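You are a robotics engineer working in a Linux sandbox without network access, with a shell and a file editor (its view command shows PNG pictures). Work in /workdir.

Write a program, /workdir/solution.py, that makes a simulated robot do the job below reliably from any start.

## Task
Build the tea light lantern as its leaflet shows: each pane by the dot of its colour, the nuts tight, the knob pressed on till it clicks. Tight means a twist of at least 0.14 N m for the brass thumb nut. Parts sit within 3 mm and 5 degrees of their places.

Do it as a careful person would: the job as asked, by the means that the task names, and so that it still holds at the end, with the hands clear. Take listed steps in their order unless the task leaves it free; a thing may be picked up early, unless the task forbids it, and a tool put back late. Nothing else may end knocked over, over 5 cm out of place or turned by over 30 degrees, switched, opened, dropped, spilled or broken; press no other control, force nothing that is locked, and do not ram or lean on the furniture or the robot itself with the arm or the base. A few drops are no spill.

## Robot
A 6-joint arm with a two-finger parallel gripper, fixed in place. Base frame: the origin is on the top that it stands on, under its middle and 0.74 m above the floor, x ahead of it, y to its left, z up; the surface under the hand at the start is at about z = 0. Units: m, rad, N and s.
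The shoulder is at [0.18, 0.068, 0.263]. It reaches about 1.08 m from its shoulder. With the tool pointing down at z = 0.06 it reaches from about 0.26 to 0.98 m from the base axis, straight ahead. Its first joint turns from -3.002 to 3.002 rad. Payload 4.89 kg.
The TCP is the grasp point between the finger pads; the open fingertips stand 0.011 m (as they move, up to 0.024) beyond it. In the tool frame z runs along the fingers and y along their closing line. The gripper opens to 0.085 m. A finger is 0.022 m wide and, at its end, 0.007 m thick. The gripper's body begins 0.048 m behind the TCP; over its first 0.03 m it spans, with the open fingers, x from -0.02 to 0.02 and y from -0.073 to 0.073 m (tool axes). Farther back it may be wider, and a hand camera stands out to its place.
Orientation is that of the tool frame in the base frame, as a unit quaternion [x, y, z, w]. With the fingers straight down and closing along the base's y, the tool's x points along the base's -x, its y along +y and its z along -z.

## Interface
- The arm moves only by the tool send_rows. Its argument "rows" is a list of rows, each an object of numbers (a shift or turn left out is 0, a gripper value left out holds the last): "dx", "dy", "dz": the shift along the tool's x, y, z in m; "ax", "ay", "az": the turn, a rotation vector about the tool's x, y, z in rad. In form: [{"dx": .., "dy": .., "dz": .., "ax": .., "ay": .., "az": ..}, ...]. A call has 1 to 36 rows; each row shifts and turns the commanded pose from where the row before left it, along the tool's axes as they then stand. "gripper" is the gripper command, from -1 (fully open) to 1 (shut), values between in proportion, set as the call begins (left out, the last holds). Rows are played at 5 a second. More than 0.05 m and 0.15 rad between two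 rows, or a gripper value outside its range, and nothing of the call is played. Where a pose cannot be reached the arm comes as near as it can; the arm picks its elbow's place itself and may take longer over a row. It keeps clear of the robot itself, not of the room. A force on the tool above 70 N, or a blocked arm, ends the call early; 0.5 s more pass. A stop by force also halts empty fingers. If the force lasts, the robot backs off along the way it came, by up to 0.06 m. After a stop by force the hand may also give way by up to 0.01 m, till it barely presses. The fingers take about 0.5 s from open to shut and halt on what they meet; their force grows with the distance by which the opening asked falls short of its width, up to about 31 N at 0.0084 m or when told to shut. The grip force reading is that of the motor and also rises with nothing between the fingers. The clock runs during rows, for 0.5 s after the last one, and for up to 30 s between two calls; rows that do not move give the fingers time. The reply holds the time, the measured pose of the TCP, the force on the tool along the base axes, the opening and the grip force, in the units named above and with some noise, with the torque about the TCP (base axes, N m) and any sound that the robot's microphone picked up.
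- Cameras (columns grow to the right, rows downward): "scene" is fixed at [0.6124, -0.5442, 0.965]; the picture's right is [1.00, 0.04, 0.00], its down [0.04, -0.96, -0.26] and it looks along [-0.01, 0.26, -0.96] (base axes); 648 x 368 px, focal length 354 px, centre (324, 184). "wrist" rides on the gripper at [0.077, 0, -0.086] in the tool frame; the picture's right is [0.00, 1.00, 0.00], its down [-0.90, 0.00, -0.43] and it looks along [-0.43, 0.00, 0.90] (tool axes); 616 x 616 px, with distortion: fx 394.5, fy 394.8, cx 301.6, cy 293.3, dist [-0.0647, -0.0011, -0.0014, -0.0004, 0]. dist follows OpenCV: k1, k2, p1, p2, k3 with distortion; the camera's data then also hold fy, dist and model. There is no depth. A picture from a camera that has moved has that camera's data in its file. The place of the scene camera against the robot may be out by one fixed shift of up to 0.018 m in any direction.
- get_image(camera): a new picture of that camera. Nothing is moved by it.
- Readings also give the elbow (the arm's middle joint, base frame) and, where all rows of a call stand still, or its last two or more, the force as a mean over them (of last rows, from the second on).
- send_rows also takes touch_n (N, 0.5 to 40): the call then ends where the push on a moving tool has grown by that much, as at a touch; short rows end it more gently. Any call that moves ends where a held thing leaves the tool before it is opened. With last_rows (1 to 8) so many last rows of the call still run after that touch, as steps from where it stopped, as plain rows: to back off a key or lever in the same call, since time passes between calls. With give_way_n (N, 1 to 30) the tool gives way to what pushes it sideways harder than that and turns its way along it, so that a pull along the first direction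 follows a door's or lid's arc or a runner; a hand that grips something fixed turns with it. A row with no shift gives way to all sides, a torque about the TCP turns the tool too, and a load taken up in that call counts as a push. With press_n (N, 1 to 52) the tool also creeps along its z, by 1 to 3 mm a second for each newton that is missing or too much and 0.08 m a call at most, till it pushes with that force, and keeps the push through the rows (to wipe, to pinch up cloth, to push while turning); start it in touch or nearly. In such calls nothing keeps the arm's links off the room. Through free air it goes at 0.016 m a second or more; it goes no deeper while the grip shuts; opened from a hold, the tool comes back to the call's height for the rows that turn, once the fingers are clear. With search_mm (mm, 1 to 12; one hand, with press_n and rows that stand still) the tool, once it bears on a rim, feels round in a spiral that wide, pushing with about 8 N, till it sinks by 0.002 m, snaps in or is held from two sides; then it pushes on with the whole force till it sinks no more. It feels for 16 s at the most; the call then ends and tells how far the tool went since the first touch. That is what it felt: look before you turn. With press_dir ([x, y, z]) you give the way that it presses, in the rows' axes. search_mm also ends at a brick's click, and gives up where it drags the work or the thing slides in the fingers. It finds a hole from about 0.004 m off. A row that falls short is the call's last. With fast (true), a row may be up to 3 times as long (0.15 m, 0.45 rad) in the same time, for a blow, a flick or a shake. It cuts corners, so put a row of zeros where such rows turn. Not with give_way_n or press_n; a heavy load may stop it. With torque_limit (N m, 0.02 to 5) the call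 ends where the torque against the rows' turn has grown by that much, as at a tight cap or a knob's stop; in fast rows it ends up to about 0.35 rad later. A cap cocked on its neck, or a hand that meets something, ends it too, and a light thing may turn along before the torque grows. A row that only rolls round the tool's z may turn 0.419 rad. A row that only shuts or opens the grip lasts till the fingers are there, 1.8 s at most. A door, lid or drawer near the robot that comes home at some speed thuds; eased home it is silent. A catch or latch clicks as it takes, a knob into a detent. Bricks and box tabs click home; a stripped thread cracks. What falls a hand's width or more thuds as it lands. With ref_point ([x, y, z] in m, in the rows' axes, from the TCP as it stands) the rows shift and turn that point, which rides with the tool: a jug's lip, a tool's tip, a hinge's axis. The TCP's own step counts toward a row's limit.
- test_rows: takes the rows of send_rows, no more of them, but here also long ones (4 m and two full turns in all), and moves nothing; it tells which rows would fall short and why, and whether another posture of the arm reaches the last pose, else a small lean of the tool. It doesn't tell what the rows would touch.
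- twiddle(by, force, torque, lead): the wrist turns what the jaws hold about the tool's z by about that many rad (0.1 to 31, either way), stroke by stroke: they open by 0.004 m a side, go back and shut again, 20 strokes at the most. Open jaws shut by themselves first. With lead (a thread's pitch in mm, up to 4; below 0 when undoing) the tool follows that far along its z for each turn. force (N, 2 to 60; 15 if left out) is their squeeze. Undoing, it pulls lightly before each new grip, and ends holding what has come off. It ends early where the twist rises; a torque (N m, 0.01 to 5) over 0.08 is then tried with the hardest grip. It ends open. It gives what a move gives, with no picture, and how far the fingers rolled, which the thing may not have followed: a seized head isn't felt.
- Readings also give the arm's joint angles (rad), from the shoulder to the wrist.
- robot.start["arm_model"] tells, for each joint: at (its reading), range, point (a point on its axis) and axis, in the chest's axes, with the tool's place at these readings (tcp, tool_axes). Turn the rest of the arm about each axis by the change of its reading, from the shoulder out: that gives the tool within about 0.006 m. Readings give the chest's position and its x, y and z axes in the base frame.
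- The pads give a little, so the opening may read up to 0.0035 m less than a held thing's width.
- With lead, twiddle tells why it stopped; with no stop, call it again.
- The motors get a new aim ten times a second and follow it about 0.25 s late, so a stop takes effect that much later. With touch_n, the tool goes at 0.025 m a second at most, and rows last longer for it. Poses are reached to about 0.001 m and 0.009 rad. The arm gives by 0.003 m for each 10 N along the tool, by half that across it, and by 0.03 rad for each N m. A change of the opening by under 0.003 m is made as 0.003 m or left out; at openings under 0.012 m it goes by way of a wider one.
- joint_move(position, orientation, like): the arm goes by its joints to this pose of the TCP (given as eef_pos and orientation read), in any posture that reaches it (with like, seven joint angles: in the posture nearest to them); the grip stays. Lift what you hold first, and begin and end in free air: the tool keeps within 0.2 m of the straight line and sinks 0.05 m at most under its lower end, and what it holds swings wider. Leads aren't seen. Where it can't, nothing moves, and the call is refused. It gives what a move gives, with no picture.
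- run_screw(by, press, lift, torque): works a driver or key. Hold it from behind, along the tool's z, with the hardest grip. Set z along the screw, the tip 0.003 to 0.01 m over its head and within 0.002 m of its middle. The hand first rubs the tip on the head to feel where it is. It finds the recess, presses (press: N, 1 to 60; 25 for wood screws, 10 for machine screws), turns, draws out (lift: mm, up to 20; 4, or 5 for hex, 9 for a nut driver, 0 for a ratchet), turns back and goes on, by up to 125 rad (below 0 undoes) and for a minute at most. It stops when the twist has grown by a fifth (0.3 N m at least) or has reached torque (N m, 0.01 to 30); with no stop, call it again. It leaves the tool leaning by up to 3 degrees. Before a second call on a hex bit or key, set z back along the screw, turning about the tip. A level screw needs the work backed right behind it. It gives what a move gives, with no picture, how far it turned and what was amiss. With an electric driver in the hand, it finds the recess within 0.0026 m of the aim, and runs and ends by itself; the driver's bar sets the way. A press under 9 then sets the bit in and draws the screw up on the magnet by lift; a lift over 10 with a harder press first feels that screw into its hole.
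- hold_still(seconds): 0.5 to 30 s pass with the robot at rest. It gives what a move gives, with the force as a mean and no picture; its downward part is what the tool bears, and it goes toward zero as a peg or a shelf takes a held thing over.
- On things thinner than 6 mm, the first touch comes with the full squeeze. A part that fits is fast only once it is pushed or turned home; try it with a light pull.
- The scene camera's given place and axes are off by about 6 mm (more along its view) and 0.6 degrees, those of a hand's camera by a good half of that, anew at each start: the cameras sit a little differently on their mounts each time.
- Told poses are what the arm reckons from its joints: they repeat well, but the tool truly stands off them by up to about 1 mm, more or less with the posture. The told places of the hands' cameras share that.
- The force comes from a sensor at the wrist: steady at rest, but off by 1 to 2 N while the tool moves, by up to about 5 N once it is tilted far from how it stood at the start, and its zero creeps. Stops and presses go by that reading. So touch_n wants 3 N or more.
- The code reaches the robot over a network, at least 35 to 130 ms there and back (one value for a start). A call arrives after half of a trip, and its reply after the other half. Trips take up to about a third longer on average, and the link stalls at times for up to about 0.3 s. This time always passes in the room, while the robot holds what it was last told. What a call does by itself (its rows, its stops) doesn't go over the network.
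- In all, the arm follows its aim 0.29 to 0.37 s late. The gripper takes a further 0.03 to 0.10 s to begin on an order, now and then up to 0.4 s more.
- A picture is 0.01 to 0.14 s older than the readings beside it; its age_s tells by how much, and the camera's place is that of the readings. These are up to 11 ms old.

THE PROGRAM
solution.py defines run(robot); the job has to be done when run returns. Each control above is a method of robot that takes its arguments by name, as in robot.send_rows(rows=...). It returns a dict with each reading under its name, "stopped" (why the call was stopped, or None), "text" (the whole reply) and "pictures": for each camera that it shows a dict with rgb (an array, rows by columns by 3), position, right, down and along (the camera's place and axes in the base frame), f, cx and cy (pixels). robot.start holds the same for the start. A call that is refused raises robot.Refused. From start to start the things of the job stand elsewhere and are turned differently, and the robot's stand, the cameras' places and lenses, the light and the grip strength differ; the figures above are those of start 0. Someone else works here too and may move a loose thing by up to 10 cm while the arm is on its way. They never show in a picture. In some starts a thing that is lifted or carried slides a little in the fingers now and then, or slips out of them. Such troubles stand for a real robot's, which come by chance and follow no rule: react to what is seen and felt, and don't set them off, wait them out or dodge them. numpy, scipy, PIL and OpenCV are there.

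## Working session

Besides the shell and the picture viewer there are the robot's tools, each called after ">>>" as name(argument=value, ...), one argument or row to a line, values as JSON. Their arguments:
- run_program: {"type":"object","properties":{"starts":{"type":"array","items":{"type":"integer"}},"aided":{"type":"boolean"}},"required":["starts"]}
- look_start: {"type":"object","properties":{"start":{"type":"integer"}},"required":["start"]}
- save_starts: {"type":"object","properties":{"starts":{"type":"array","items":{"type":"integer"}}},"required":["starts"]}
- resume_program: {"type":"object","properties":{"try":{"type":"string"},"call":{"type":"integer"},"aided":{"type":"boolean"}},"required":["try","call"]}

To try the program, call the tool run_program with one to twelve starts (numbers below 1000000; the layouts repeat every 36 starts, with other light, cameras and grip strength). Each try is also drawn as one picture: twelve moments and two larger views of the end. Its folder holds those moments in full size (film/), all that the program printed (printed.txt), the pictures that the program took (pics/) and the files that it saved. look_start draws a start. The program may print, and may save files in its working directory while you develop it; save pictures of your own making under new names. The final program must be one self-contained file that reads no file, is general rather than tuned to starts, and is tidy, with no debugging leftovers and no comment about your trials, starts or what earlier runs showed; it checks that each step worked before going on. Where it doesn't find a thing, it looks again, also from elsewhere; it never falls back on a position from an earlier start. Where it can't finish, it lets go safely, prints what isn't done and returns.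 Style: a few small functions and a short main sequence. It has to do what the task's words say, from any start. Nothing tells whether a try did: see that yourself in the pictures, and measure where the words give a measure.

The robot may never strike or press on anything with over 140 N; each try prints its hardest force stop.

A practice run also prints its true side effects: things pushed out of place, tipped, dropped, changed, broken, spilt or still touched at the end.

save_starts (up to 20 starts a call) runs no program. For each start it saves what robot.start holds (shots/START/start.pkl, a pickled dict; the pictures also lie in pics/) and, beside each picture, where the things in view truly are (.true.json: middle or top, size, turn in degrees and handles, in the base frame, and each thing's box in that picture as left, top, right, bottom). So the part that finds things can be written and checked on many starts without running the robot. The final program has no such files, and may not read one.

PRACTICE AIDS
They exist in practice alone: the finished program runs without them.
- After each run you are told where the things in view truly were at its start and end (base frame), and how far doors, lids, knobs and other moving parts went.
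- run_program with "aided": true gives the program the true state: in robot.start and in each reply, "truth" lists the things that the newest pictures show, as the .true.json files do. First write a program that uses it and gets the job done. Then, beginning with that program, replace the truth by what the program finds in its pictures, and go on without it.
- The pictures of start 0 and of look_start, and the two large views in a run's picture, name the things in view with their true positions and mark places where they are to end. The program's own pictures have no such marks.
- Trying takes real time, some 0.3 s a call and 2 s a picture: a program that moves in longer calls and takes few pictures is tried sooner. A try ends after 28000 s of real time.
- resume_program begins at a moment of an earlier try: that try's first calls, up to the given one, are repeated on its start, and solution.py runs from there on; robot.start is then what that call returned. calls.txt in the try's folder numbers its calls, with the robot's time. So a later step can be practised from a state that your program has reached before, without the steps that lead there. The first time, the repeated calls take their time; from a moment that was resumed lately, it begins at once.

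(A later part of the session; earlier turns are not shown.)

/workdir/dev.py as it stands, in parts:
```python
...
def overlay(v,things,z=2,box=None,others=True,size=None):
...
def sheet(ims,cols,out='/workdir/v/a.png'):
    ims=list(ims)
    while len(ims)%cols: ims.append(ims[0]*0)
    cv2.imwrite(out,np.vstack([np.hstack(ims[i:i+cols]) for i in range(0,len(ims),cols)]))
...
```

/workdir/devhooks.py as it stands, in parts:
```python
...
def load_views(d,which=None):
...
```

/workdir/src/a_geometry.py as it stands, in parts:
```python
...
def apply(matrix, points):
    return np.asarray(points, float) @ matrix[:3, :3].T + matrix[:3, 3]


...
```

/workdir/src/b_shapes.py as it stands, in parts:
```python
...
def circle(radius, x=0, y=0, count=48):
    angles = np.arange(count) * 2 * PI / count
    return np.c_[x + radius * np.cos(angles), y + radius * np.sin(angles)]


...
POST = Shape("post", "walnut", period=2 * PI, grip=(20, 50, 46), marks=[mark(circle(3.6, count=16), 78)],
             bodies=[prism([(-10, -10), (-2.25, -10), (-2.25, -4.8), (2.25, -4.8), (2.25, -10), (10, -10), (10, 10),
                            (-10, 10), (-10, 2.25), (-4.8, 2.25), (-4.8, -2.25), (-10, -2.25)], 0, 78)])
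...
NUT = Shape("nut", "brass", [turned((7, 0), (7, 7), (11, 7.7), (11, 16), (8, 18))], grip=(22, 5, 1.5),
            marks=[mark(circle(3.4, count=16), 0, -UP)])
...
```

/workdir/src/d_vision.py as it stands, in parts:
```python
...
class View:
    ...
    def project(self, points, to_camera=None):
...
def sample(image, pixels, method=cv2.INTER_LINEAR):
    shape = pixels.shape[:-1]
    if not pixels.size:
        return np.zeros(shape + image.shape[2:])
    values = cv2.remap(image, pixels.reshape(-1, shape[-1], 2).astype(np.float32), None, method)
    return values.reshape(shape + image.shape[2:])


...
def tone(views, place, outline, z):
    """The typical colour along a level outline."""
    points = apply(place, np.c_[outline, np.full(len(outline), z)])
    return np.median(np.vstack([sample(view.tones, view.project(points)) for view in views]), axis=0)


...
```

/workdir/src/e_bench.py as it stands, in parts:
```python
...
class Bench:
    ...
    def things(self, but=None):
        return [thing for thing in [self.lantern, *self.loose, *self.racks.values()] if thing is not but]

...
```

View /workdir/start0/pics/000_scene.png

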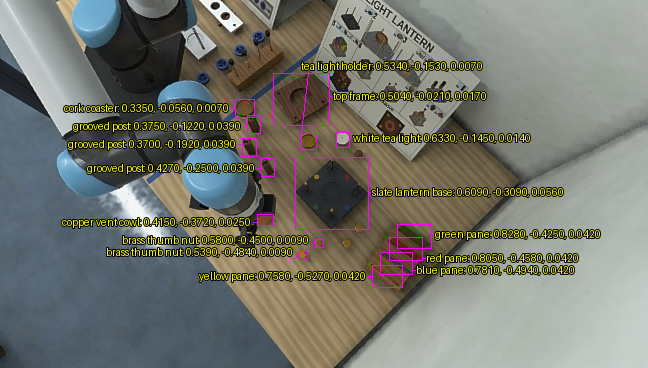

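```bash
cd /workdir && ls; ls shots | wc -l; cat dev.py | head -80; python - <<'E'
import json,glob,collections
import numpy as np
d=collections.defaultdict(list)
for f in glob.glob('shots/*/pics/*scene.true.json'):
    T=json.load(open(f)); T=T['things'] if isinstance(T,dict) else T
    for t in T: d[t['name']].append(t)
for n,v in d.items():
    print(n,len(v),{k:v[0][k] for k in v[0] if k not in('name','box')})
E
```

```text
__pycache__
build.sh
cal0.py
cols.pkl
dev.py
devhooks.py
dims.py
e1.py
e10.py
e11.py
e12.py
e13.py
e14.py
e15.py
e16.py
e2.py
e3.py
e4.py
e5.py
e6.py
e7.py
e8.py
e9.py
ed.py
geo.py
lib0.py
lint.py
mont.py
mounts.pkl
old
pics
runs
shots
shows.py
solution.py
src
start0
t1.py
t2.py
tab.py
tr.py
v
vis0.py
vw.py
x_drop.py
x_drop2.py
36
"""offline helpers"""
import glob,json,pickle,time,os,sys
_src=''.join(open(f).read() for f in sorted(glob.glob('/workdir/src/*.py')))
exec(compile(_src+open('/workdir/devhooks.py').read(),'sol','exec'))
np.set_printoptions(precision=2,suppress=True,linewidth=200)
CAM=np.eye(4); CAM[:3,:3]=np.c_[(0,1,0),(-0.9026,0,-0.4305),(-0.4305,0,0.9026)]; CAM[:3,3]=(76,0.8,-86.9)
def pic(f):
    P=json.load(open(f[:-4]+'.json')); P['rgb']=cv2.imread(f)[:,:,::-1].copy(); return P
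def mkview(P,gap=85,mount=np.eye(4),wood=WOOD):
    return View(P,camera_pose(P)@inv(CAM),CAM@mount,gap,wood)
def truth(k):
    out={}
    for c in ('scene','wrist'):
        for t in json.load(open(f'/workdir/shots/{k%36}/pics/000_{c}.true.json'))['things']:
            out[(t['name'],tuple(t['centre']))]=t
    res=[]
    for t in out.values():
        n=t['name']; S=[s for s in [BASE,COASTER,HOLDER,TEA_LIGHT,POST,FRAME,NUT,COWL,KNOB]+PANES if s.name in n]
        if not S: continue
        res.append(Thing(S[0],flat(t['centre'][0]*1000,t['centre'][1]*1000,t['foot_top_z'][0]*1000,t['yaw']*DEG)))
    return res
def overlay(v,things,z=2,box=None,others=True,size=None):
    pts=[v.project(apply(t.pose,v.edges(t.shape,t.pose,[o for o in things if o is not t] if others else [])[0])) for t in things]
    p=np.vstack(pts) if pts else np.zeros((0,2))
    lo,hi=(np.array([0,0]),np.array([616,616]))
    if box is not None:
        q=v.project(apply(box.pose,box.shape.edges[:,:3])); c=(q.min(0)+q.max(0))/2; h=int(min(308,max(q.max(0)-q.min(0))/2+12))
        lo=np.clip(c-h,0,616-2*h).astype(int); hi=lo+2*h
    if size: z=size/(hi[0]-lo[0])
    im=v.rgb[:,:,::-1].copy()
    cs,_=cv2.findContours(v.open,cv2.RETR_LIST,cv2.CHAIN_APPROX_NONE); cv2.drawContours(im,cs,-1,(0,0,255),1)
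    s=int(round((hi[0]-lo[0])*z)); im=cv2.resize(im[lo[1]:hi[1],lo[0]:hi[0]],(s,s),interpolation=cv2.INTER_CUBIC if z>1 else cv2.INTER_AREA)
    for q in (p-lo+.5)*z-.5: cv2.circle(im,tuple(np.round(q*16).astype(int).tolist()),14,(255,255,0),-1,cv2.LINE_AA,4)
    return im
def sheet(ims,cols,out='/workdir/v/a.png'):
    ims=list(ims)
    while len(ims)%cols: ims.append(ims[0]*0)
    cv2.imwrite(out,np.vstack([np.hstack(ims[i:i+cols]) for i in range(0,len(ims),cols)]))
STARTS=[2,4,7,9,13,14,15,17,19,32,33]
def wrists(k): return [pic(f) for f in sorted(glob.glob(f'/workdir/runs/009_start{k}/pics/*wrist.png'))[-12:]]
slate lantern base 36 {'centre': [0.562, -0.272, 0.056], 'size': [0.144, 0.144, 0.112], 'yaw': 134.0, 'tilt': 0, 'foot_top_z': [0.0, 0.112]}
cork coaster 35 {'centre': [0.44, -0.34, 0.007], 'size': [0.056, 0.056, 0.013], 'yaw': 53.0, 'tilt': 0, 'foot_top_z': [0.0, 0.013]}
tea light holder 36 {'centre': [0.356, -0.095, 0.007], 'size': [0.044, 0.044, 0.013], 'yaw': -164.0, 'tilt': 0, 'foot_top_z': [0.0, 0.013]}
white tea light 36 {'centre': [0.476, -0.124, 0.014], 'size': [0.038, 0.038, 0.028], 'yaw': 46.0, 'tilt': 0, 'foot_top_z': [0.0, 0.028]}
grooved post 143 {'centre': [0.318, -0.255, 0.039], 'size': [0.02, 0.02, 0.078], 'yaw': 157.0, 'tilt': 0, 'foot_top_z': [0.0, 0.078]}
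red pane 36 {'centre': [0.695, -0.472, 0.042], 'size': [0.084, 0.003, 0.072], 'yaw': -54.0, 'tilt': 3, 'foot_top_z': [0.006, 0.078]}
yellow pane 36 {'centre': [0.627, -0.522, 0.042], 'size': [0.084, 0.003, 0.072], 'yaw': -54.0, 'tilt': 3, 'foot_top_z': [0.006, 0.078]}
green pane 36 {'centre': [0.727, -0.449, 0.042], 'size': [0.084, 0.003, 0.072], 'yaw': -54.0, 'tilt': 3, 'foot_top_z': [0.006, 0.078]}
blue pane 36 {'centre': [0.66, -0.498, 0.042], 'size': [0.084, 0.003, 0.072], 'yaw': -54.0, 'tilt': 3, 'foot_top_z': [0.006, 0.078]}
top frame 36 {'centre': [0.454, 0.026, 0.017], 'size': [0.122, 0.122, 0.01], 'yaw': -45.0, 'tilt': 0, 'foot_top_z': [0.012, 0.022]}
copper vent cowl 36 {'centre': [0.614, -0.127, 0.025], 'size': [0.074, 0.074, 0.05], 'yaw': -29.0, 'tilt': 0, 'foot_top_z': [0.0, 0.05]}
brass thumb nut 74 {'centre': [0.544, -0.414, 0.009], 'size': [0.022, 0.022, 0.018], 'yaw': 62.0, 'tilt': 0, 'foot_top_z': [0.0, 0.018]}
```

```bash
cd /workdir && python - <<'E'
import cv2,numpy as np,pickle
ims=[]
for k in (0,1,2,3,5,7,8,10,12,15,20,22):
    ims.append(cv2.imread(f'shots/{k}/pics/000_scene.png'))
    cv2.putText(ims[-1],str(k),(5,20),0,.7,(0,255,0),2)
cv2.imwrite('v/a.png',np.vstack([np.hstack(ims[i:i+3]) for i in range(0,12,3)]))
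E
ls shots/0 shots/0/pics; grep -n "" runs/023_start0/log.txt | sed -n 275,323p | cut -c1-260; ls runs/023_start0 | grep -v "view\|show"
```

```text
shots/0:
pics
start.pkl

shots/0/pics:
000_scene.json
000_scene.png
000_scene.true.json
000_wrist.json
000_wrist.png
000_wrist.true.json
275: 706   lower 6.00 False foot [-202.9 -136.7 12.3] [-0.40 0.00 1.50]
276: 720 candidates
277: 727   see nut [0.01 -0.19 0.00] [0.00 0.00 0.00] 0.64 1.00
278: 727   see post [0.25 0.33 0.00] [0.00 0.00 -0.20] 0.59 0.81
279: 727 candidates
280: 743 candidates knob t73 [ 782. -114.   20.] 0.33; knob t0 [ 768. -110.   20.] 0.33; knob t0 [ 782. -113.    0.] 0.31; knob t73 [ 744. -111.   20.] 0.31; knob t87 [ 770. -114.   20.] 0.27; knob t180 [ 788. -113.    0.] 0.26; knob t180 [ 767. -109.   20.] 0
281: 759 candidates
282: 781 candidates
283: 809 candidates knob t73 [787. -94.  20.] 0.40; knob t0 [771. -95.  20.] 0.37; knob t0 [790. -95.   0.] 0.31; knob t73 [804. -90.   0.] 0.31; knob t73 [799. -92.   0.] 0.30; knob t87 [776. -97.  20.] 0.27; knob t180 [768. -95.  20.] 0.27; knob t73 [774. -9
284: 824 candidates
285: 840     stop [674.3 80.0 181.2] gap 85.00 stopped in row 5: the force on the tool passed its limit at 83 N (the readings are from after the stop); the c heard: thud, thud
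286: 843     stop [687.3 69.8 187.6] gap 85.40 stopped in row 10: the force on the tool passed its limit at 70 N (the readings are from after the stop); the  heard: thud, thud
287: 844     stop [703.4 66.8 190.2] gap 85.00 stopped in row 6: the force on the tool passed its limit at 84 N (the readings are from after the stop); the c heard: thud, thud
288: 850 candidates
289: 850 TROUBLE knob dev: none
290: 870 candidates knob t87 [752. -75.   0.] 0.37; knob t87 [745. -66.  20.] 0.36; knob t87 [595.  77.  20.] 0.32; knob t73 [744. -67.  20.] 0.31; knob t73 [752. -80.   0.] 0.29; knob t180 [595.  80.  20.] 0.25;
291: 887 candidates knob t73 [743. -59.  20.] 0.26;
292: 911 candidates
293: 939 candidates knob t0 [743. -63.  20.] 0.35; knob t73 [754. -64.  20.] 0.30; knob t73 [627. 112.   0.] 0.28; knob t180 [742. -62.  20.] 0.28; knob t180 [990. -62.   0.] 0.27; knob t73 [771. -67.   0.] 0.26; knob t73 [763. -61.   0.] 0.26; knob t87 [754. 
294: 949     stop [630.8 112.4 176.3] gap 85.40 stopped in row 6: the force on the tool passed its limit at 81 N (the readings are from after the stop); the c heard: thud, thud
295: 955 candidates
296: 955     no view of [990.1 -61.7 12.8] 220 -1.66
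297: 967     stop [766.0 9.60 170.1] gap 86.60 stopped in row 8: the force on the tool passed its limit at 112 N (the readings are from after the stop); the  heard: thud, thud
298: 968     stop [788.8 -17.8 173.8] gap 84.60 stopped in row 5: the force on the tool passed its limit at 97 N (the readings are from after the stop); the c heard: thud, thud
299: 968     no view of [990.1 -61.7 12.8] 220 -0.06
300: 970     stop [865.5 -73.8 178.8] gap 84.20 stopped in row 6: the force on the tool passed its limit at 81 N (the readings are from after the stop); the c heard: thud, thud
301: 973     stop [937.8 -142.2 181.0] gap 83.10 stopped in row 6: the force on the tool passed its limit at 74 N (the readings are from after the stop); the c heard: thud, thud
302: 973     no view of [990.1 -61.7 12.8] 220 1.14
303: 989 candidates knob t73 [ 900. -204.   20.] 0.41; knob t73 [ 922. -206.    0.] 0.40; knob t87 [ 900. -204.   20.] 0.33; knob t87 [ 923. -205.    0.] 0.32; knob t0 [ 880. -202.   20.] 0.31; knob t87 [ 911. -208.    0.] 0.28; knob t180 [ 876. -202.   20.] 0
304:1003 candidates
305:1022     stop [785.9 -33.6 181.2] gap 85.00 stopped in row 7: the force on the tool passed its limit at 82 N (the readings are from after the stop); the c heard: thud, thud
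306:1028 candidates
307:1028 TROUBLE knob dev: none
308:1047 candidates knob t87 [ 854. -193.   20.] 0.38; knob t87 [ 863. -185.    0.] 0.34; knob t73 [ 856. -178.   20.] 0.33; knob t73 [ 863. -192.    0.] 0.31; knob t0 [ 860. -185.    0.] 0.27; knob t73 [706. -33.  20.] 0.26; knob t0 [ 861. -185.    0.] 0.25; 
309:1063 candidates
310:1087 candidates
311:1112 candidates knob t73 [ 869. -180.   20.] 0.43; knob t0 [ 855. -175.   20.] 0.35; knob t73 [ 883. -166.   20.] 0.34; knob t73 [ 899. -168.    0.] 0.29; knob t87 [ 889. -186.    0.] 0.29; knob t180 [ 868. -180.    0.] 0.28; knob t0 [ 868. -176.    0.] 0.
312:1127 candidates
313:1147 candidates knob t87 [671.  49.   6.] 0.27; knob t87 [665.  43.  20.] 0.24;
314:1168 candidates knob t73 [ 824. -127.   20.] 0.41; knob t87 [ 826. -128.   20.] 0.34; knob t0 [ 807. -128.   20.] 0.34; knob t73 [ 843. -125.    0.] 0.33; knob t73 [ 839. -127.    0.] 0.32; knob t87 [ 843. -125.    0.] 0.29; knob t73 [689.  39.  20.] 0.28;
315:1184 candidates
316:1206 candidates
317:1206 TROUBLE knob dev: none
318:1224 candidates knob t87 [ 781. -105.   20.] 0.36; knob t73 [ 783. -115.   20.] 0.33; knob t73 [ 789. -114.    0.] 0.30; knob t0 [ 788. -107.    0.] 0.28; knob t180 [ 780. -101.   20.] 0.27; knob t87 [ 788. -112.    0.] 0.27; knob t73 [ 764. -103.    0.] 0
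319:1240 candidates
320:1267 candidates knob t73 [ 788. -100.   20.] 0.33; knob t0 [792. -99.   0.] 0.33; knob t73 [753. -98.  20.] 0.29; knob t73 [ 807. -102.    0.] 0.28; knob t180 [788. -99.   0.] 0.28; knob t0 [796. -99.   0.] 0.27; knob t87 [ 779. -100.   20.] 0.26; knob t87
321:1288 candidates knob t73 [794. -98.  20.] 0.37; knob t0 [778. -98.  20.] 0.33; knob t73 [810. -94.   0.] 0.31; knob t0 [797. -98.   0.] 0.31; knob t87 [796. -97.  20.] 0.30; knob t87 [ 782. -100.   20.] 0.27; knob t87 [680.  78.   0.] 0.27; knob t73 [803. 
322:1288 TROUBLE knob dev: none
323:1288 RESULT failed knob
calls.txt
film
film.png
log.txt
pics
printed.txt
solution.py
```

View /workdir/v/a.png

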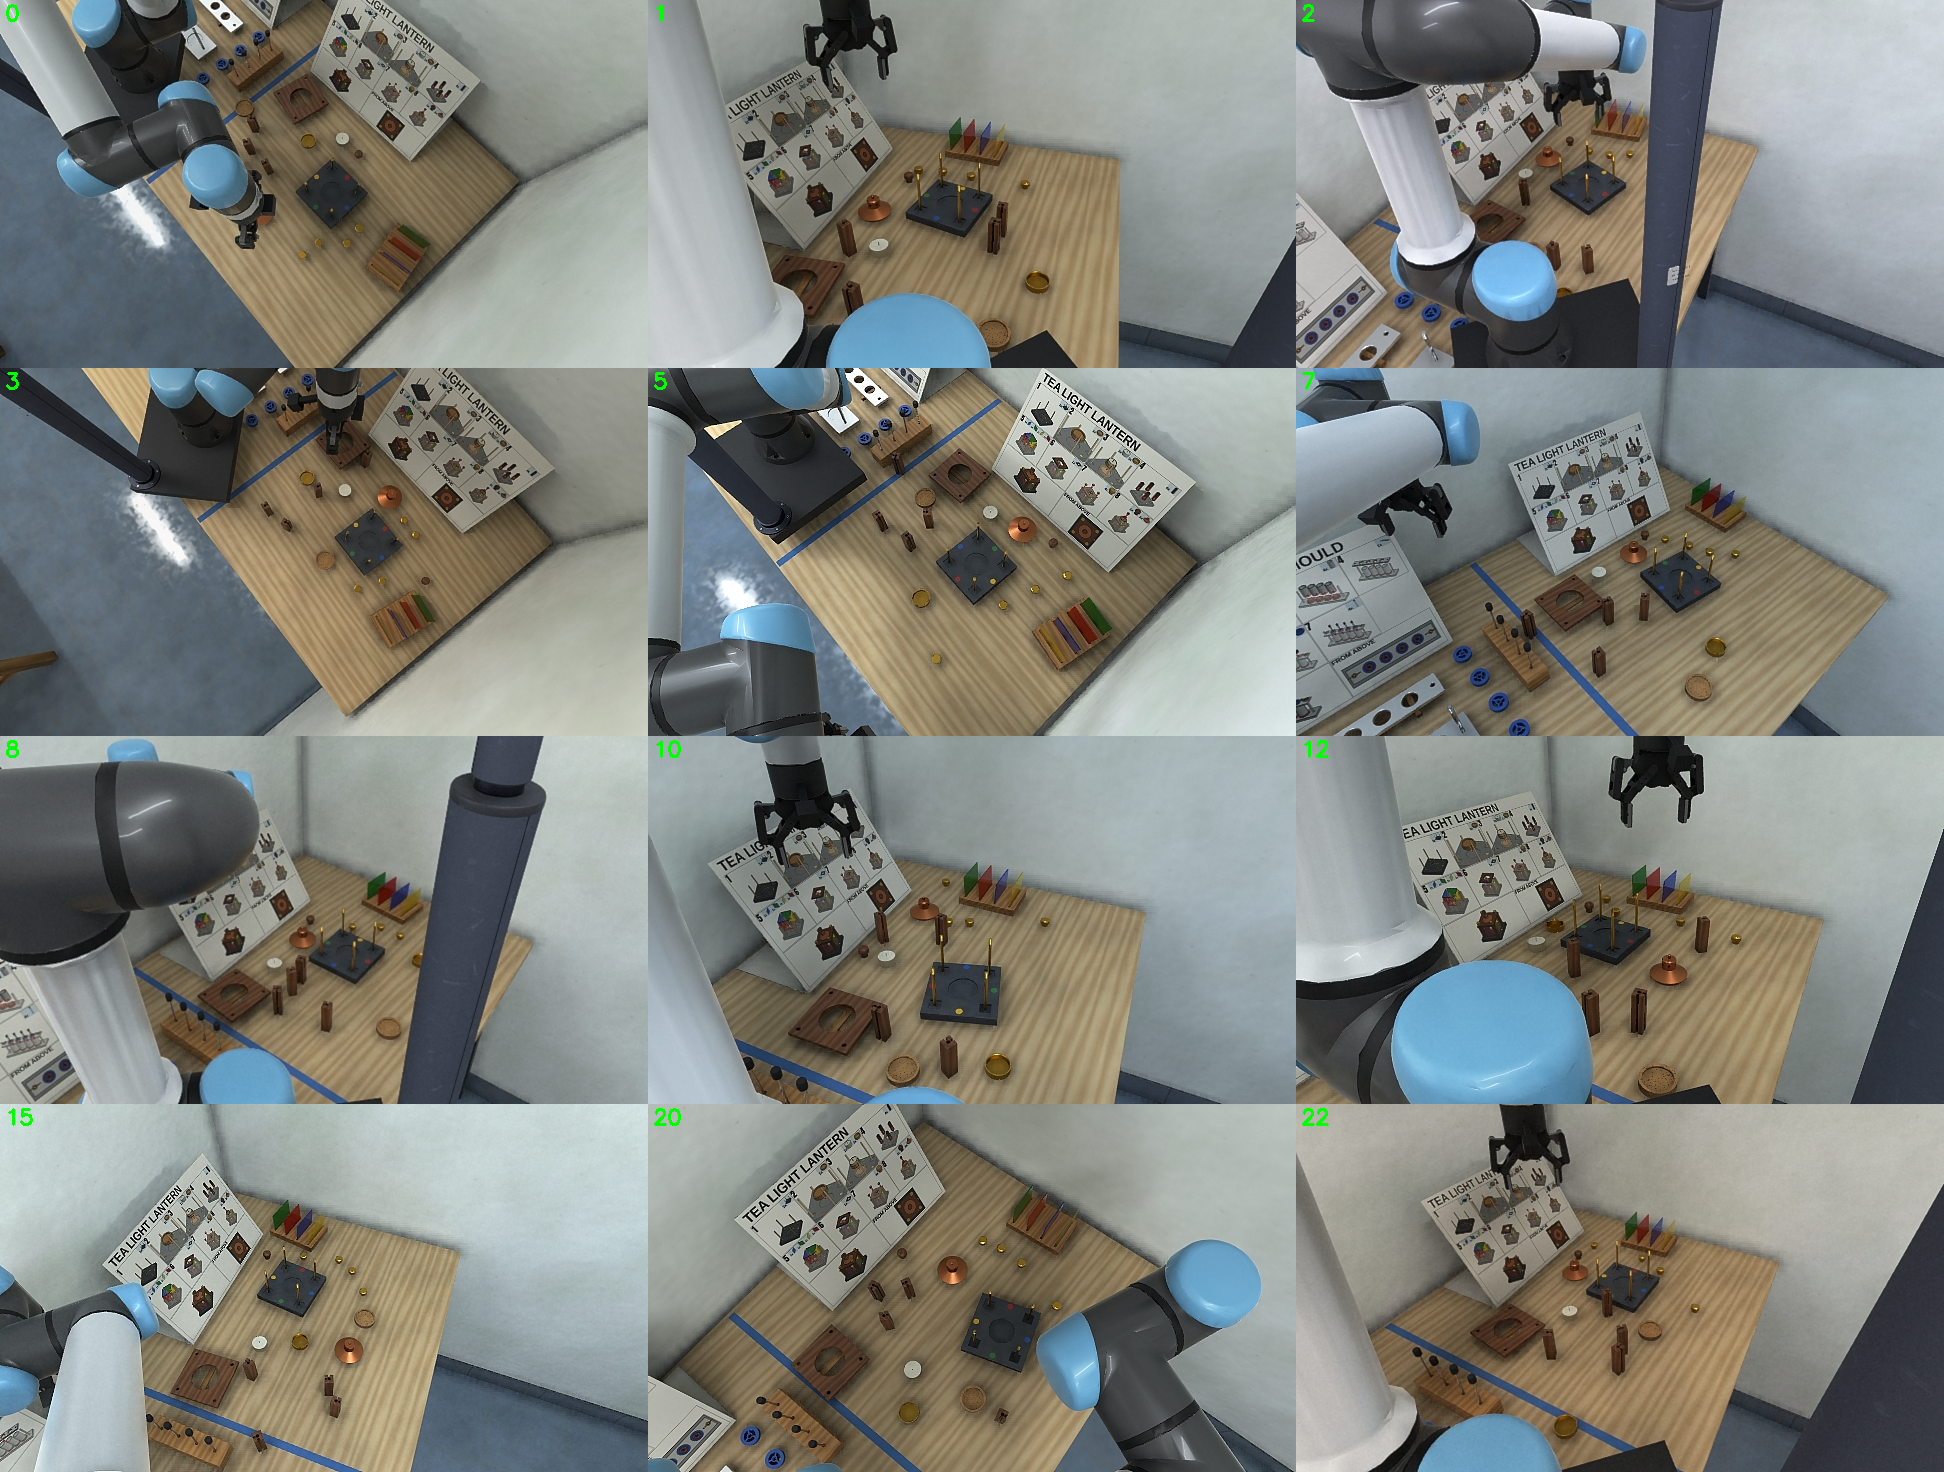

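```bash
cd /workdir && sed -n 53,75p runs/023_start0/log.txt | cut -c1-220; echo; sed -n 188,207p runs/023_start7/log.txt | cut -c1-220; echo; grep -n "" runs/023_start22/log.txt | sed -n 45,150p | grep -E "see|grasp|accept|TROUBLE|closed|touch|RESULT|DROP" | cut -c1-200; cat shows.py
```

```text
  69 DROPPED nut
  78   see cowl [0.78 0.46 0.00] [0.00 0.00 0.00] 0.76 1.00
  78   see nut [0.50 -0.84 0.00] [0.00 0.00 0.00] 0.65 1.00
  78 candidates nut t180 [ 523. -500.    0.] 0.69; nut t0 [ 522. -499.    0.] 0.61; nut t180 [ 518. -497.   20.] 0.55; nut t0 [ 517. -496.   20.] 0.49; nut t70 [ 524. -498.    0.] 0.43; nut t70 [ 672. -408.   20.] 0.42; 
  93 candidates nut t180 [ 523. -499.    0.] 0.70; nut t180 [ 523. -499.    6.] 0.48; nut t0 [ 523. -499.    0.] 0.47; nut t0 [ 522. -501.    6.] 0.37; nut t70 [ 521. -501.    0.] 0.32; nut t180 [ 521. -499.   12.] 0.32;
  93 accept nut 180 [523.4 -499.5 0.00] 0.00 0.70
  93       option 14.46
  93 grasp nut 180 [532.3 -514.9 26.1] posture [-1.03 0.01 14.1] lean 48.00 way 3 opening 32 hold x -7.43
 109   see nut [0.02 -0.07 0.00] [0.00 0.00 0.00] 0.51 0.00
 117   see nut [0.22 0.01 0.00] [0.00 0.00 0.00] 0.41 0.25
 117 TROUBLE nut the nut has gone from its place
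 125   see nut [-0.12 0.37 0.00] [0.00 0.00 0.00] 0.63 1.00
 125   see nut [0.55 -0.42 0.00] [0.00 0.00 0.00] 0.67 1.00
 125 candidates nut t180 [ 523. -497.   20.] 0.52; nut t0 [ 521. -500.   20.] 0.42; nut t70 [ 524. -500.    0.] 0.36; nut t70 [ 525. -498.   20.] 0.29;
 139 candidates nut t180 [ 523. -499.    0.] 0.67; nut t0 [ 523. -499.    0.] 0.47; nut t0 [ 521. -500.    6.] 0.36; nut t70 [ 526. -497.    0.] 0.32; nut t180 [ 521. -500.   12.] 0.31; nut t70 [ 523. -499.    6.] 0.28; 
 139 accept nut 180 [523.3 -499.4 0.00] 0.00 0.67
 139       option 14.44
 139 grasp nut 180 [532.2 -514.8 26.1] posture [-1.03 0.01 14.2] lean 48.00 way 3 opening 32 hold x -7.43
 155   see nut [0.42 -0.27 0.00] [0.00 0.00 0.00] 0.52 0.00
 166   see nut [-0.14 0.17 0.00] [0.00 0.00 0.00] 0.40 0.25
 166 TROUBLE nut the nut has gone from its place
 174   see nut [0.07 0.01 0.00] [0.00 0.00 0.00] 0.65 1.00
 174   see nut [0.08 0.03 0.00] [0.00 0.00 0.00] 0.67 1.00

 423 DROPPED nut
 432 candidates nut t180 [ 672. -527.    0.] 0.66; nut t0 [ 671. -526.    0.] 0.65; nut t180 [ 665. -527.   20.] 0.59; nut t180 [ 562. -523.   20.] 0.56; nut t0 [ 664. -527.   20.] 0.51; nut t70 [ 786. -396.   20.] 0.44;
 445 candidates nut t180 [ 672. -527.    0.] 0.67; nut t0 [ 671. -528.    0.] 0.51; nut t0 [ 673. -526.    6.] 0.43; nut t0 [ 672. -527.   12.] 0.35; nut t70 [ 673. -526.    6.] 0.34; nut t180 [ 670. -527.   12.] 0.34; n
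 445 accept nut 180 [672.2 -526.8 0.00] 0.00 0.67
 445       option 14.50
 445 grasp nut 180 [656.7 -522.6 27.8] posture [-1.04 -0.63 247.4] lean 42.00 way 3 opening 32 hold x 6.69
 457   see nut [0.66 -0.19 0.00] [0.00 0.00 0.00] 0.53 1.00
 465   see nut [2.48 -0.97 0.00] [0.00 0.00 0.00] 0.55 1.00
 466   closed 14 9.00 20.90 26.20
 467 TROUBLE nut the fingers did not close on the nut as they should
 476   see nut [0.60 0.19 0.00] [0.00 0.00 0.00] 0.67 1.00
 476 candidates nut t180 [ 562. -525.    0.] 0.67; nut t180 [ 673. -527.    0.] 0.66; nut t0 [ 672. -527.    0.] 0.60; nut t180 [ 566. -523.   20.] 0.59; nut t0 [ 563. -523.    0.] 0.56; nut t180 [ 669. -527.   20.] 0.55
 489 candidates nut t180 [ 562. -525.    0.] 0.67; nut t180 [ 561. -525.    6.] 0.49; nut t0 [ 560. -527.    0.] 0.49; nut t0 [ 563. -525.    6.] 0.40; nut t70 [ 564. -524.    0.] 0.34; nut t0 [ 561. -525.   12.] 0.32; n
 489 accept nut 180 [561.6 -525.4 0.00] 0.00 0.67
 489       option 14.44
 489 grasp nut 180 [579.4 -525.4 26.1] posture [-0.80 -0.60 26.6] lean 48.00 way 3 opening 32 hold x -7.43
 503   see nut [0.31 -0.19 0.00] [0.00 0.00 0.00] 0.52 0.00
 511   see nut [-0.42 -0.03 0.00] [0.00 0.00 0.00] 0.48 0.06
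 511 TROUBLE nut the nut has gone from its place
 520   see holder [-0.02 0.04 0.00] [0.00 0.00 0.00] 0.76 1.00

52:  77 DROPPED nut
53:  87   see nut [1.15 0.87 0.00] [0.00 0.00 0.00] 0.61 0.50
54:  87   see nut [1.60 -0.51 0.00] [0.00 0.00 0.00] 0.68 1.00
57: 100 accept nut 0 [628.6 -506.7 0.00] 0.00 0.68
59: 100 grasp nut 0 [628.6 -506.7 29.0] posture [-0.90 -0.12 162.2] lean 0.00 way 3 opening 40 hold x -0.00
60: 106   see nut [-0.06 -0.15 0.00] [0.00 0.00 0.00] 0.49 1.00
61: 114   see nut [-0.05 0.07 0.00] [0.00 0.00 0.00] 0.43 1.00
62: 115   closed 22 17.00 21.30 18.50
64: 117 RESULT ok nut 0 cpu 19.19
77: 117 touch down nut 0 [615.5 -495.3 0.00] lean 0.10
84: 133 grasp post 0 [422.6 -230.6 74.0] posture [-0.88 -0.85 499.1] lean 0.00 way 3 opening 38 hold x 0.00
85: 136   see post [0.33 -0.76 0.00] [0.00 0.00 0.17] 0.68 1.00
86: 146   see post [0.42 -0.43 0.00] [0.00 0.00 0.43] 0.60 1.00
87: 147   closed 20 15.00 20.10 19.70
102: 155 DROPPED post
103: 164   see post [0.30 -0.02 0.00] [0.00 0.00 -2.10] 0.60 0.94
104: 164   see coaster [0.54 -0.04 0.00] [0.00 0.00 0.00] 0.71 1.00
107: 179 accept post 90 [356.8 -328.9 0.00] -10.40 0.69
109: 179 grasp post 90 [402.1 -337.2 26.7] posture [-0.85 -0.53 287.3] lean 42.00 way 3 opening 38 hold x 16.37
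110: 191   see post [-0.70 -0.30 0.00] [0.00 0.00 0.16] 0.48 0.00
111: 191 TROUBLE post the post has gone from its place
112: 200   see post [0.19 0.03 0.00] [0.00 0.00 0.38] 0.63 0.94
113: 200   see coaster [0.04 0.28 0.00] [0.00 0.00 0.00] 0.67 1.00
114: 200   see nut [-1.15 -1.06 0.00] [0.00 0.00 0.00] 0.67 1.00
117: 214 accept post 90 [356.8 -329.2 0.00] -10.39 0.70
119: 214 grasp post 90 [402.1 -337.5 26.7] posture [-0.85 -0.53 287.0] lean 42.00 way 3 opening 38 hold x 16.37
120: 226   see post [0.21 -0.10 0.00] [0.00 0.00 0.18] 0.50 0.00
121: 226 TROUBLE post the post has gone from its place
122: 234   see post [-0.21 0.17 0.00] [0.00 0.00 0.05] 0.65 0.94
123: 234   see coaster [-0.19 -0.08 0.00] [0.00 0.00 0.00] 0.68 1.00
124: 234   see nut [-0.28 0.06 0.00] [0.00 0.00 0.00] 0.67 1.00
127: 248 accept post 90 [356.8 -328.9 0.00] -10.36 0.69
129: 248 grasp post 90 [402.1 -337.2 26.7] posture [-0.85 -0.53 287.3] lean 42.00 way 3 opening 38 hold x 16.37
130: 261   see post [-0.47 -0.18 0.00] [0.00 0.00 0.14] 0.50 0.00
131: 261 TROUBLE post the post has gone from its place
132: 269   see post [0.22 0.06 0.00] [0.00 0.00 -0.43] 0.63 0.97
133: 269   see coaster [0.14 0.26 0.00] [0.00 0.00 0.00] 0.69 1.00
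134: 269   see nut [0.32 0.10 0.00] [0.00 0.00 0.00] 0.67 1.00
139: 316 accept post 90 [356.9 -329.1 0.00] -10.38 0.69
141: 316 grasp post 90 [402.2 -337.4 26.7] posture [-0.85 -0.53 287.1] lean 42.00 way 3 opening 38 hold x 16.37
142: 329   see post [0.16 -0.31 0.00] [0.00 0.00 0.20] 0.49 0.00
143: 329 TROUBLE post the post has gone from its place
144: 329 RESULT failed post
146: 329 grasp nut 0 [615.4 -495.5 29.0] posture [-0.91 0.03 179.8] lean 0.00 way 3 opening 40 hold x 0.00
147: 333   see nut [-0.10 0.28 0.00] [0.00 0.00 0.00] 0.48 1.00
148: 341   see nut [0.00 -0.07 0.00] [0.00 0.00 0.00] 0.41 1.00
149: 342   closed 22 17.00 21.90 18.70
import sys,glob,cv2,numpy as np
d=sys.argv[1]; fs=sorted(glob.glob(d+'/show*.jpg'))
if len(sys.argv)>2: fs=eval('fs[%s]'%sys.argv[2])
ims=[cv2.imread(f) for f in fs]; cols=min(len(ims),int(sys.argv[3]) if len(sys.argv)>3 else 6)
while len(ims)%cols: ims.append(ims[0]*0)
cv2.imwrite('/workdir/v/a.png',np.vstack([np.hstack(ims[i:i+cols]) for i in range(0,len(ims),cols)]))
```

```bash
cd /workdir && cat > e17.py <<'E'
from dev import *
def at(d,t):
    ps=sorted(glob.glob(d+'/view*.pkl'))
    return min(range(len(ps)),key=lambda i:abs(pickle.load(open(ps[i],'rb'))['t']-t))+1
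ims=[]
for d,t in (('runs/023_start0',93),('runs/023_start0',109),('runs/023_start0',117),('runs/023_start22',191),('runs/023_start7',457),('runs/023_start7',465)):
    v=load_views(d,[at(d,t)])[0]
    th=v.things[-1]
    print(d,t,th.shape.name,th.shape.tilt,'tone',np.median(sample(v.tones,v.project(apply(th.pose,th.shape.inside))),0),'table',tone([v],th.pose,circle(40),0))
    ims.append(overlay(v,[th],1))
sheet(ims,3)
E
python e17.py
```

```text
runs/023_start0 93 a pane's share of the rack 0 tone [-0.62  0.17  0.62] table [-0.71  0.17  0.21]
runs/023_start0 109 a pane's share of the rack 0 tone [0. 0. 0.] table [0. 0. 0.]
runs/023_start0 117 a pane's share of the rack 0 tone [0. 0. 0.] table [0. 0. 0.]
runs/023_start22 191 a pane's share of the rack 0 tone [0. 0. 0.] table [0. 0. 0.]
runs/023_start7 457 a pane's share of the rack 0 tone [-0.73  0.14  0.62] table [-0.89  0.2   0.22]
runs/023_start7 465 a pane's share of the rack 0 tone [-1.51 -0.02 -0.01] table [-0.88  0.04 -0.04]
```

View /workdir/v/a.png

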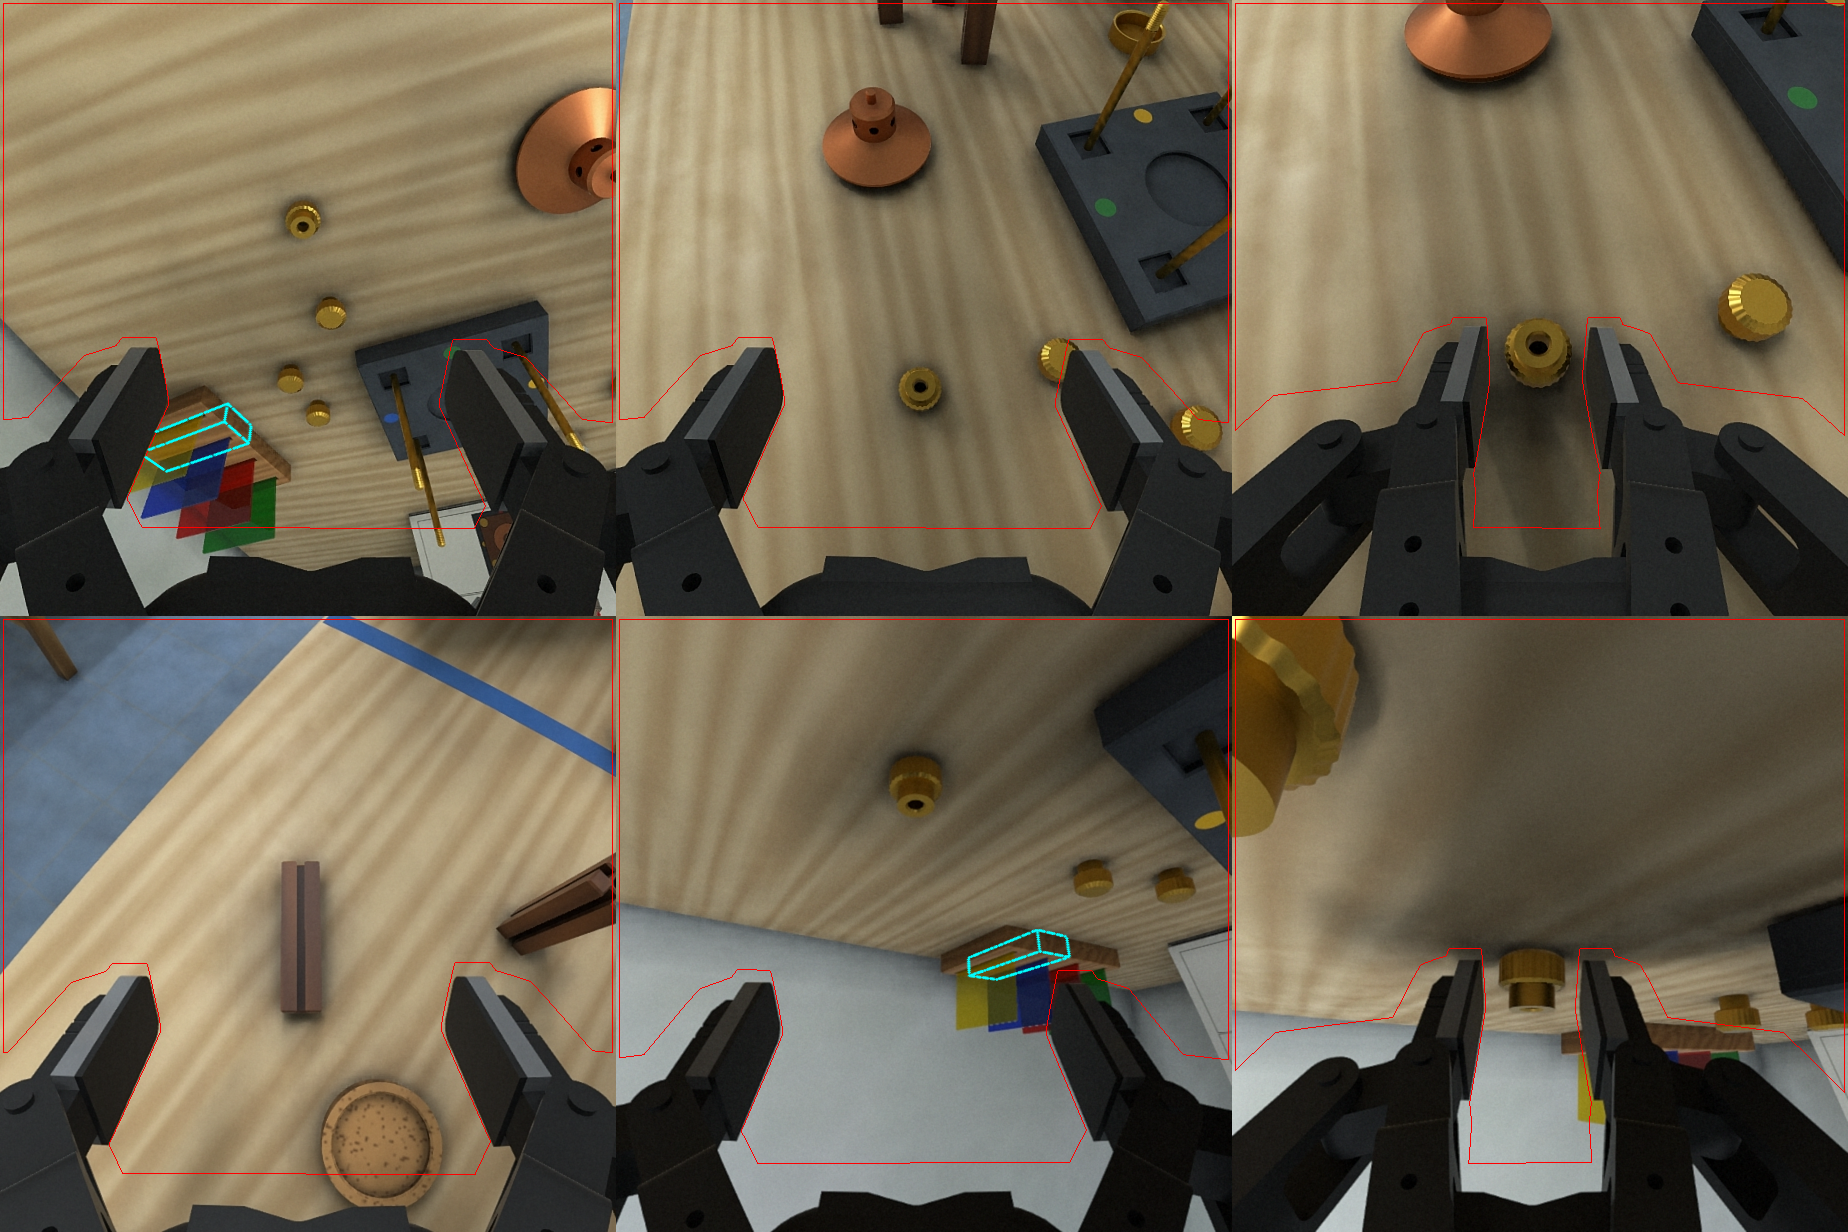

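```bash
cd /workdir && cat > e17.py <<'E'
from dev import *
def at(d,t):
    ps=sorted(glob.glob(d+'/view*.pkl'))
    return min(range(len(ps)),key=lambda i:abs(pickle.load(open(ps[i],'rb'))['t']-t))+1
ims=[]
for d,t,n in (('runs/023_start0',109,NUT),('runs/023_start0',117,NUT),('runs/023_start22',191,POST),('runs/023_start7',457,NUT),('runs/023_start7',465,NUT),('runs/023_start7',503,NUT),('runs/023_start7',511,NUT)):
    v=load_views(d,[at(d,t)])[0]
    th=[x for x in v.things if x.shape.tilt][-1]
    T=np.median(sample(v.tones,v.project(apply(th.pose,th.shape.inside))),0)
    print(d,t,th.shape.name,th.shape.tilt,'tone',T,'hue',np.degrees(np.arctan2(T[2],T[1])),norm(T[1:]),'table',tone([v],th.pose,circle(40),0), 'mean',v.tones[v.open>0].mean(0))
E
python e17.py
```

```text
runs/023_start0 109 nut 180 tone [-2.64 -0.09 -0.17] hue -117.44242 0.19473222 table [-0.12 -0.01 -0.01] mean [-0.17 -0.01 -0.02]
runs/023_start0 117 nut 180 tone [-2.6   0.14 -0.21] hue -57.007244 0.25044918 table [-0.19 -0.02 -0.02] mean [-0.18 -0.   -0.01]
runs/023_start22 191 post 90 tone [-0.35  0.11 -0.13] hue -50.89682 0.16748087 table [ 0.14 -0.   -0.03] mean [ 0.06 -0.06 -0.09]
runs/023_start7 457 nut 180 tone [-1.27  0.3   1.27] hue 76.68672 1.3071846 table [-0.28  0.    0.02] mean [-0.18 -0.05 -0.05]
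runs/023_start7 465 nut 180 tone [-0.89  0.2   0.91] hue 77.385826 0.93437606 table [-0.47 -0.02 -0.03] mean [-0.33 -0.01  0.05]
runs/023_start7 503 nut 180 tone [-2.4   0.03 -0.25] hue -83.068 0.25510773 table [ 0.21 -0.01 -0.02] mean [ 0.13 -0.05 -0.07]
runs/023_start7 511 nut 180 tone [-2.21  0.6   0.06] hue 5.4676657 0.60536253 table [ 0.12 -0.02 -0.04] mean [ 0.14 -0.01  0.  ]
```

```bash
cd /workdir && ls runs; for f in runs/*/log.txt; do n=$(grep -c "closed" $f); s=$(grep -E "SLIP|SLID" $f | cut -c1-70 | tr '\n' ';'); [ $n -gt 0 ] && echo "$f picks $n :: $s"; done
```

```text
002_start1
004_start0
005_start0
006_start0
007_start0
008_start0
009_start13
009_start14
009_start15
009_start17
009_start19
009_start2
009_start32
009_start33
009_start4
009_start5
009_start7
009_start9
010_start14
010_start5
010_start9
011_start14
011_start9
012_start0
013_start0
014_start0
015_start0
016_start15
016_start2
016_start33
016_start5
017_start2
018_start2
019_start0
019_start15
020_start1
020_start11
020_start15
020_start2
020_start22
020_start3
020_start33
020_start4
020_start5
020_start6
020_start7
020_start8
021_start0
021_start22
021_start5
021_start7
021_start8
022_start0
022_start22
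022_start7
022_start8
023_start0
023_start22
023_start7
runs/012_start0/log.txt picks 5 :: 
runs/014_start0/log.txt picks 7 :: 
runs/015_start0/log.txt picks 5 :: 
runs/016_start15/log.txt picks 5 :: 
runs/016_start2/log.txt picks 1 :: 
runs/016_start33/log.txt picks 8 :: 
runs/016_start5/log.txt picks 17 ::  321   SLID; 685   SLID; 750   SLID; 878   SLID;
runs/019_start0/log.txt picks 20 ::  498   SLID; 560   SLID; 613   SLID;
runs/019_start15/log.txt picks 10 ::  365   SLID; 387   SLID; 416   SLID; 436   SLID; 460   SLID; 465   SLID; 469   SLID; 529   SLID; 557   SLID; 616   SLID; 690   SLID; 718   SLID; 748   SLID; 763   SLID; 766   SLID; 883   SLID; 928   SLID; 970   SLID; 984   SLID;1026   SLID;
runs/020_start1/log.txt picks 18 :: 
runs/020_start11/log.txt picks 21 ::  730 SLIP nut at [-59.9 8.06 142.6] 17.00 16.80 0.10;
runs/020_start15/log.txt picks 15 :: 
runs/020_start2/log.txt picks 1 :: 
runs/020_start22/log.txt picks 20 :: 
runs/020_start3/log.txt picks 21 ::  894 SLIP nut at [-55.0 -34.0 142.9] 17.00 16.70 0.00;
runs/020_start33/log.txt picks 24 :: 1141 SLIP cowl at [-127.8 -187.2 143.4] 23.00 23.10 0.00;1781   SLID;
runs/020_start4/log.txt picks 15 ::  678 SLIP frame at [102.9 -208.5 120.0] 26.00 24.40 0.10;
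runs/020_start5/log.txt picks 20 ::  373 SLIP red pane at [-10.2 24.4 126.4] 0.00 0.00 18.50;
runs/020_start6/log.txt picks 9 :: 
runs/020_start7/log.txt picks 18 :: 
runs/020_start8/log.txt picks 20 ::  107 SLIP holder at [-0.49 0.22 23.9] 39.00 39.60 0.10; 351   SLID; 726   SLID;
runs/021_start0/log.txt picks 8 :: 
runs/021_start22/log.txt picks 11 :: 
runs/021_start5/log.txt picks 10 ::   64 SLIP nut at [-0.26 0.05 24.6] 17.00 16.00 0.00;  82 SLIP post at [-74.1 -133.9 133.1] 15.00 14.00 0.10;
runs/021_start7/log.txt picks 10 :: 
runs/021_start8/log.txt picks 11 :: 
runs/023_start0/log.txt picks 7 :: 
runs/023_start22/log.txt picks 11 :: 
runs/023_start7/log.txt picks 9 :: 
```

```bash
cd /workdir && grep -n -A22 "SLIP" runs/020_start5/log.txt | cut -c1-200; tail -3 runs/020_start5/log.txt; cat runs/020_start5/printed.txt; for s in 3 11 33 4 8; do echo == $s; grep -A8 "SLIP" runs/020_start$s/log.txt | cut -c1-170 | head -9; done
```

```text
165: 373 SLIP red pane at [-10.2 24.4 126.4] 0.00 0.00 18.50
166- 373 TROUBLE the red pane slipped out of the fingers
167- 373 topped in row 4: the held thing left the tool; the commanded pose is now the measured one
168- 382   see yellow pane [-3.05 -7.46 0.03] [-5.41 -0.00 0.04] 0.57 1.00
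169- 382   see green pane [0.02 -0.18 0.05] [1.08 0.00 -0.13] 0.68 1.00
170- 382   see blue pane [-0.09 -2.03 0.00] [-2.72 -0.04 1.13] 0.69 1.00
171- 382   see nut [1.48 0.36 0.00] [0.00 0.00 0.00] 0.61 1.00
172- 382   see nut [1.47 0.27 0.00] [0.00 0.00 0.00] 0.65 1.00
173- 382 spot red pane [286.4 -844.9] 79 0.61 True
174- 382 grasp red pane [288.7 -845.4 80.0] cost 4.00 rank 0 posture [-1.45 0.31 40.7] lean 1.81 way 3
175- 388   see red pane [-1.36 -0.07 0.01] [0.35 0.00 0.22] 0.50 0.72
176- 398   closed 3 0.00 2.90 18.10
177- 398   hold moved [0.00 0.79 0.00] [-0.25 -0.00 -0.02] 0.48
178- 400   seat [0.00 48.0 20.5] -0.00
179- 403     v63 truth-est (tool axes) [2.40 0.56 0.06] tilt 0
180- 403   lantern [0.17 -0.30 0.00] -0.34 0.61
181- 407     v64 truth-est (tool axes) [2.09 0.72 0.56] tilt 0
182- 407   lantern [-0.27 -0.06 0.00] 0.01 0.58
183- 408   miss [-0.29 -0.18 0.00] 0
184- 411   lower 91 True foot [-0.21 47.7 90.8] [-0.10 -1.50 0.10]
185- 415   lower 26.50 True foot [-0.42 48.0 27.1] [0.00 -1.10 0.00]
186- 418     stop [165.8 -563.2 95.5] gap 2.90 stopped in row 10: the force on the tool changed by as much as was asked; the commanded po 
187- 418   lower 14.50 False foot [-0.52 48.1 20.9] [0.10 -0.90 1.30]
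1041   press 12 -1.68 (-0.50 1.50 11.80) heard: snap
1044   left True [-0.67 -0.02 0.00] 0.39 True
1044 CHECKPOINT 18 real 1730.81 cpu 107.09 MB 422
The lantern is built.
== 3
 894 SLIP nut at [-55.0 -34.0 142.9] 17.00 16.70 0.00
 894 TROUBLE the nut slipped out of the fingers
 894 topped in row 6: the held thing left the tool; the commanded pose is now the measured one
 904 spot nut [635.8 -385.2] 0 0.56 True
 904 grasp nut [697.8 -236.1 29.0] cost 1.40 rank 0 posture [-0.55 1.28 245.1] lean 0.00 way 3
 912   see nut [1.47 0.10 0.00] [0.00 0.00 0.00] 0.50 1.00
 920   see nut [-0.21 -0.13 0.00] [0.00 0.00 0.00] 0.45 1.00
 922   closed 22 17.00 21.30 17.20
 922   hold moved [0.02 -0.06 0.00] [0.06 0.23 -0.00] 0.37
== 11
 730 SLIP nut at [-59.9 8.06 142.6] 17.00 16.80 0.10
 730 TROUBLE the nut slipped out of the fingers
 730 topped in row 5: the held thing left the tool; the commanded pose is now the measured one
 740 spot nut [542.2 -510.8] 0 0.44 True
 740 grasp nut [542.2 -510.8 29.0] cost 0.04 rank 0 posture [-1.01 0.04 222.4] lean 0.00 way 3
 747   see nut [-1.91 2.81 0.00] [0.00 0.00 0.00] 0.38 1.00
 755   see nut [0.57 -1.60 0.00] [0.00 0.00 0.00] 0.36 1.00
 757   closed 22 17.00 23.80 34.50
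 757   hold moved [-0.03 0.10 0.00] [0.03 -0.05 -0.00] 0.31
== 33
1141 SLIP cowl at [-127.8 -187.2 143.4] 23.00 23.10 0.00
1141 TROUBLE the cowl slipped out of the fingers
1141 topped in row 9: the held thing left the tool; the commanded pose is now the measured one
1150 spot cowl [708.8 -354.8] 0 0.67 True
1150 grasp cowl [708.8 -354.8 48.0] cost 0.01 rank 0 posture [-0.68 0.10 184.2] lean 0.00 way 3
1157   see cowl [0.19 -0.46 0.00] [0.00 0.00 0.00] 0.60 1.00
1166   see cowl [0.30 -0.10 0.00] [0.00 0.00 0.00] 0.54 1.00
1168   closed 28 23.00 27.50 18.10
1168   hold moved [-0.14 -0.46 0.00] [-0.04 0.04 -0.00] 0.49
== 4
 678 SLIP frame at [102.9 -208.5 120.0] 26.00 24.40 0.10
 678 TROUBLE the frame slipped out of the fingers
 678 opped in row 10: the held thing left the tool; the commanded pose is now the measured one
 686   see nut [-0.31 -0.23 0.00] [0.00 0.00 0.00] 0.64 1.00
 686 spot frame [506.3 -131.1] 59 0.54 True
 686 grasp frame [467.1 -107.4 36.8] cost 0.20 rank 0 posture [-0.58 1.53 512.4] lean 0.00 way 3
 694   see frame [-0.68 -2.63 0.00] [0.00 0.00 -1.91] 0.42 1.00
 703   see frame [-0.63 -0.14 -0.00] [0.00 0.00 -1.23] 0.37 0.75
 705   closed 31 26.00 26.50 0.10
== 8
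 107 SLIP holder at [-0.49 0.22 23.9] 39.00 39.60 0.10
 107 TROUBLE the holder slipped out of the fingers
 107 topped in row 4: the held thing left the tool; the commanded pose is now the measured one
 115   see nut [0.78 0.07 0.00] [0.00 0.00 0.00] 0.66 1.00
 115   see nut [0.95 0.30 0.00] [0.00 0.00 0.00] 0.66 1.00
 115 spot holder [582.4 -438.6] 0 0.76 True
 115 grasp holder [582.4 -438.6 28.3] cost 0.01 rank 0 posture [-0.90 -0.11 243.2] lean 0.00 way 3
 121   see holder [0.20 0.50 0.00] [0.00 0.00 0.00] 0.59 1.00
 129   see holder [0.28 0.13 0.00] [0.00 0.00 0.00] 0.49 1.00
```

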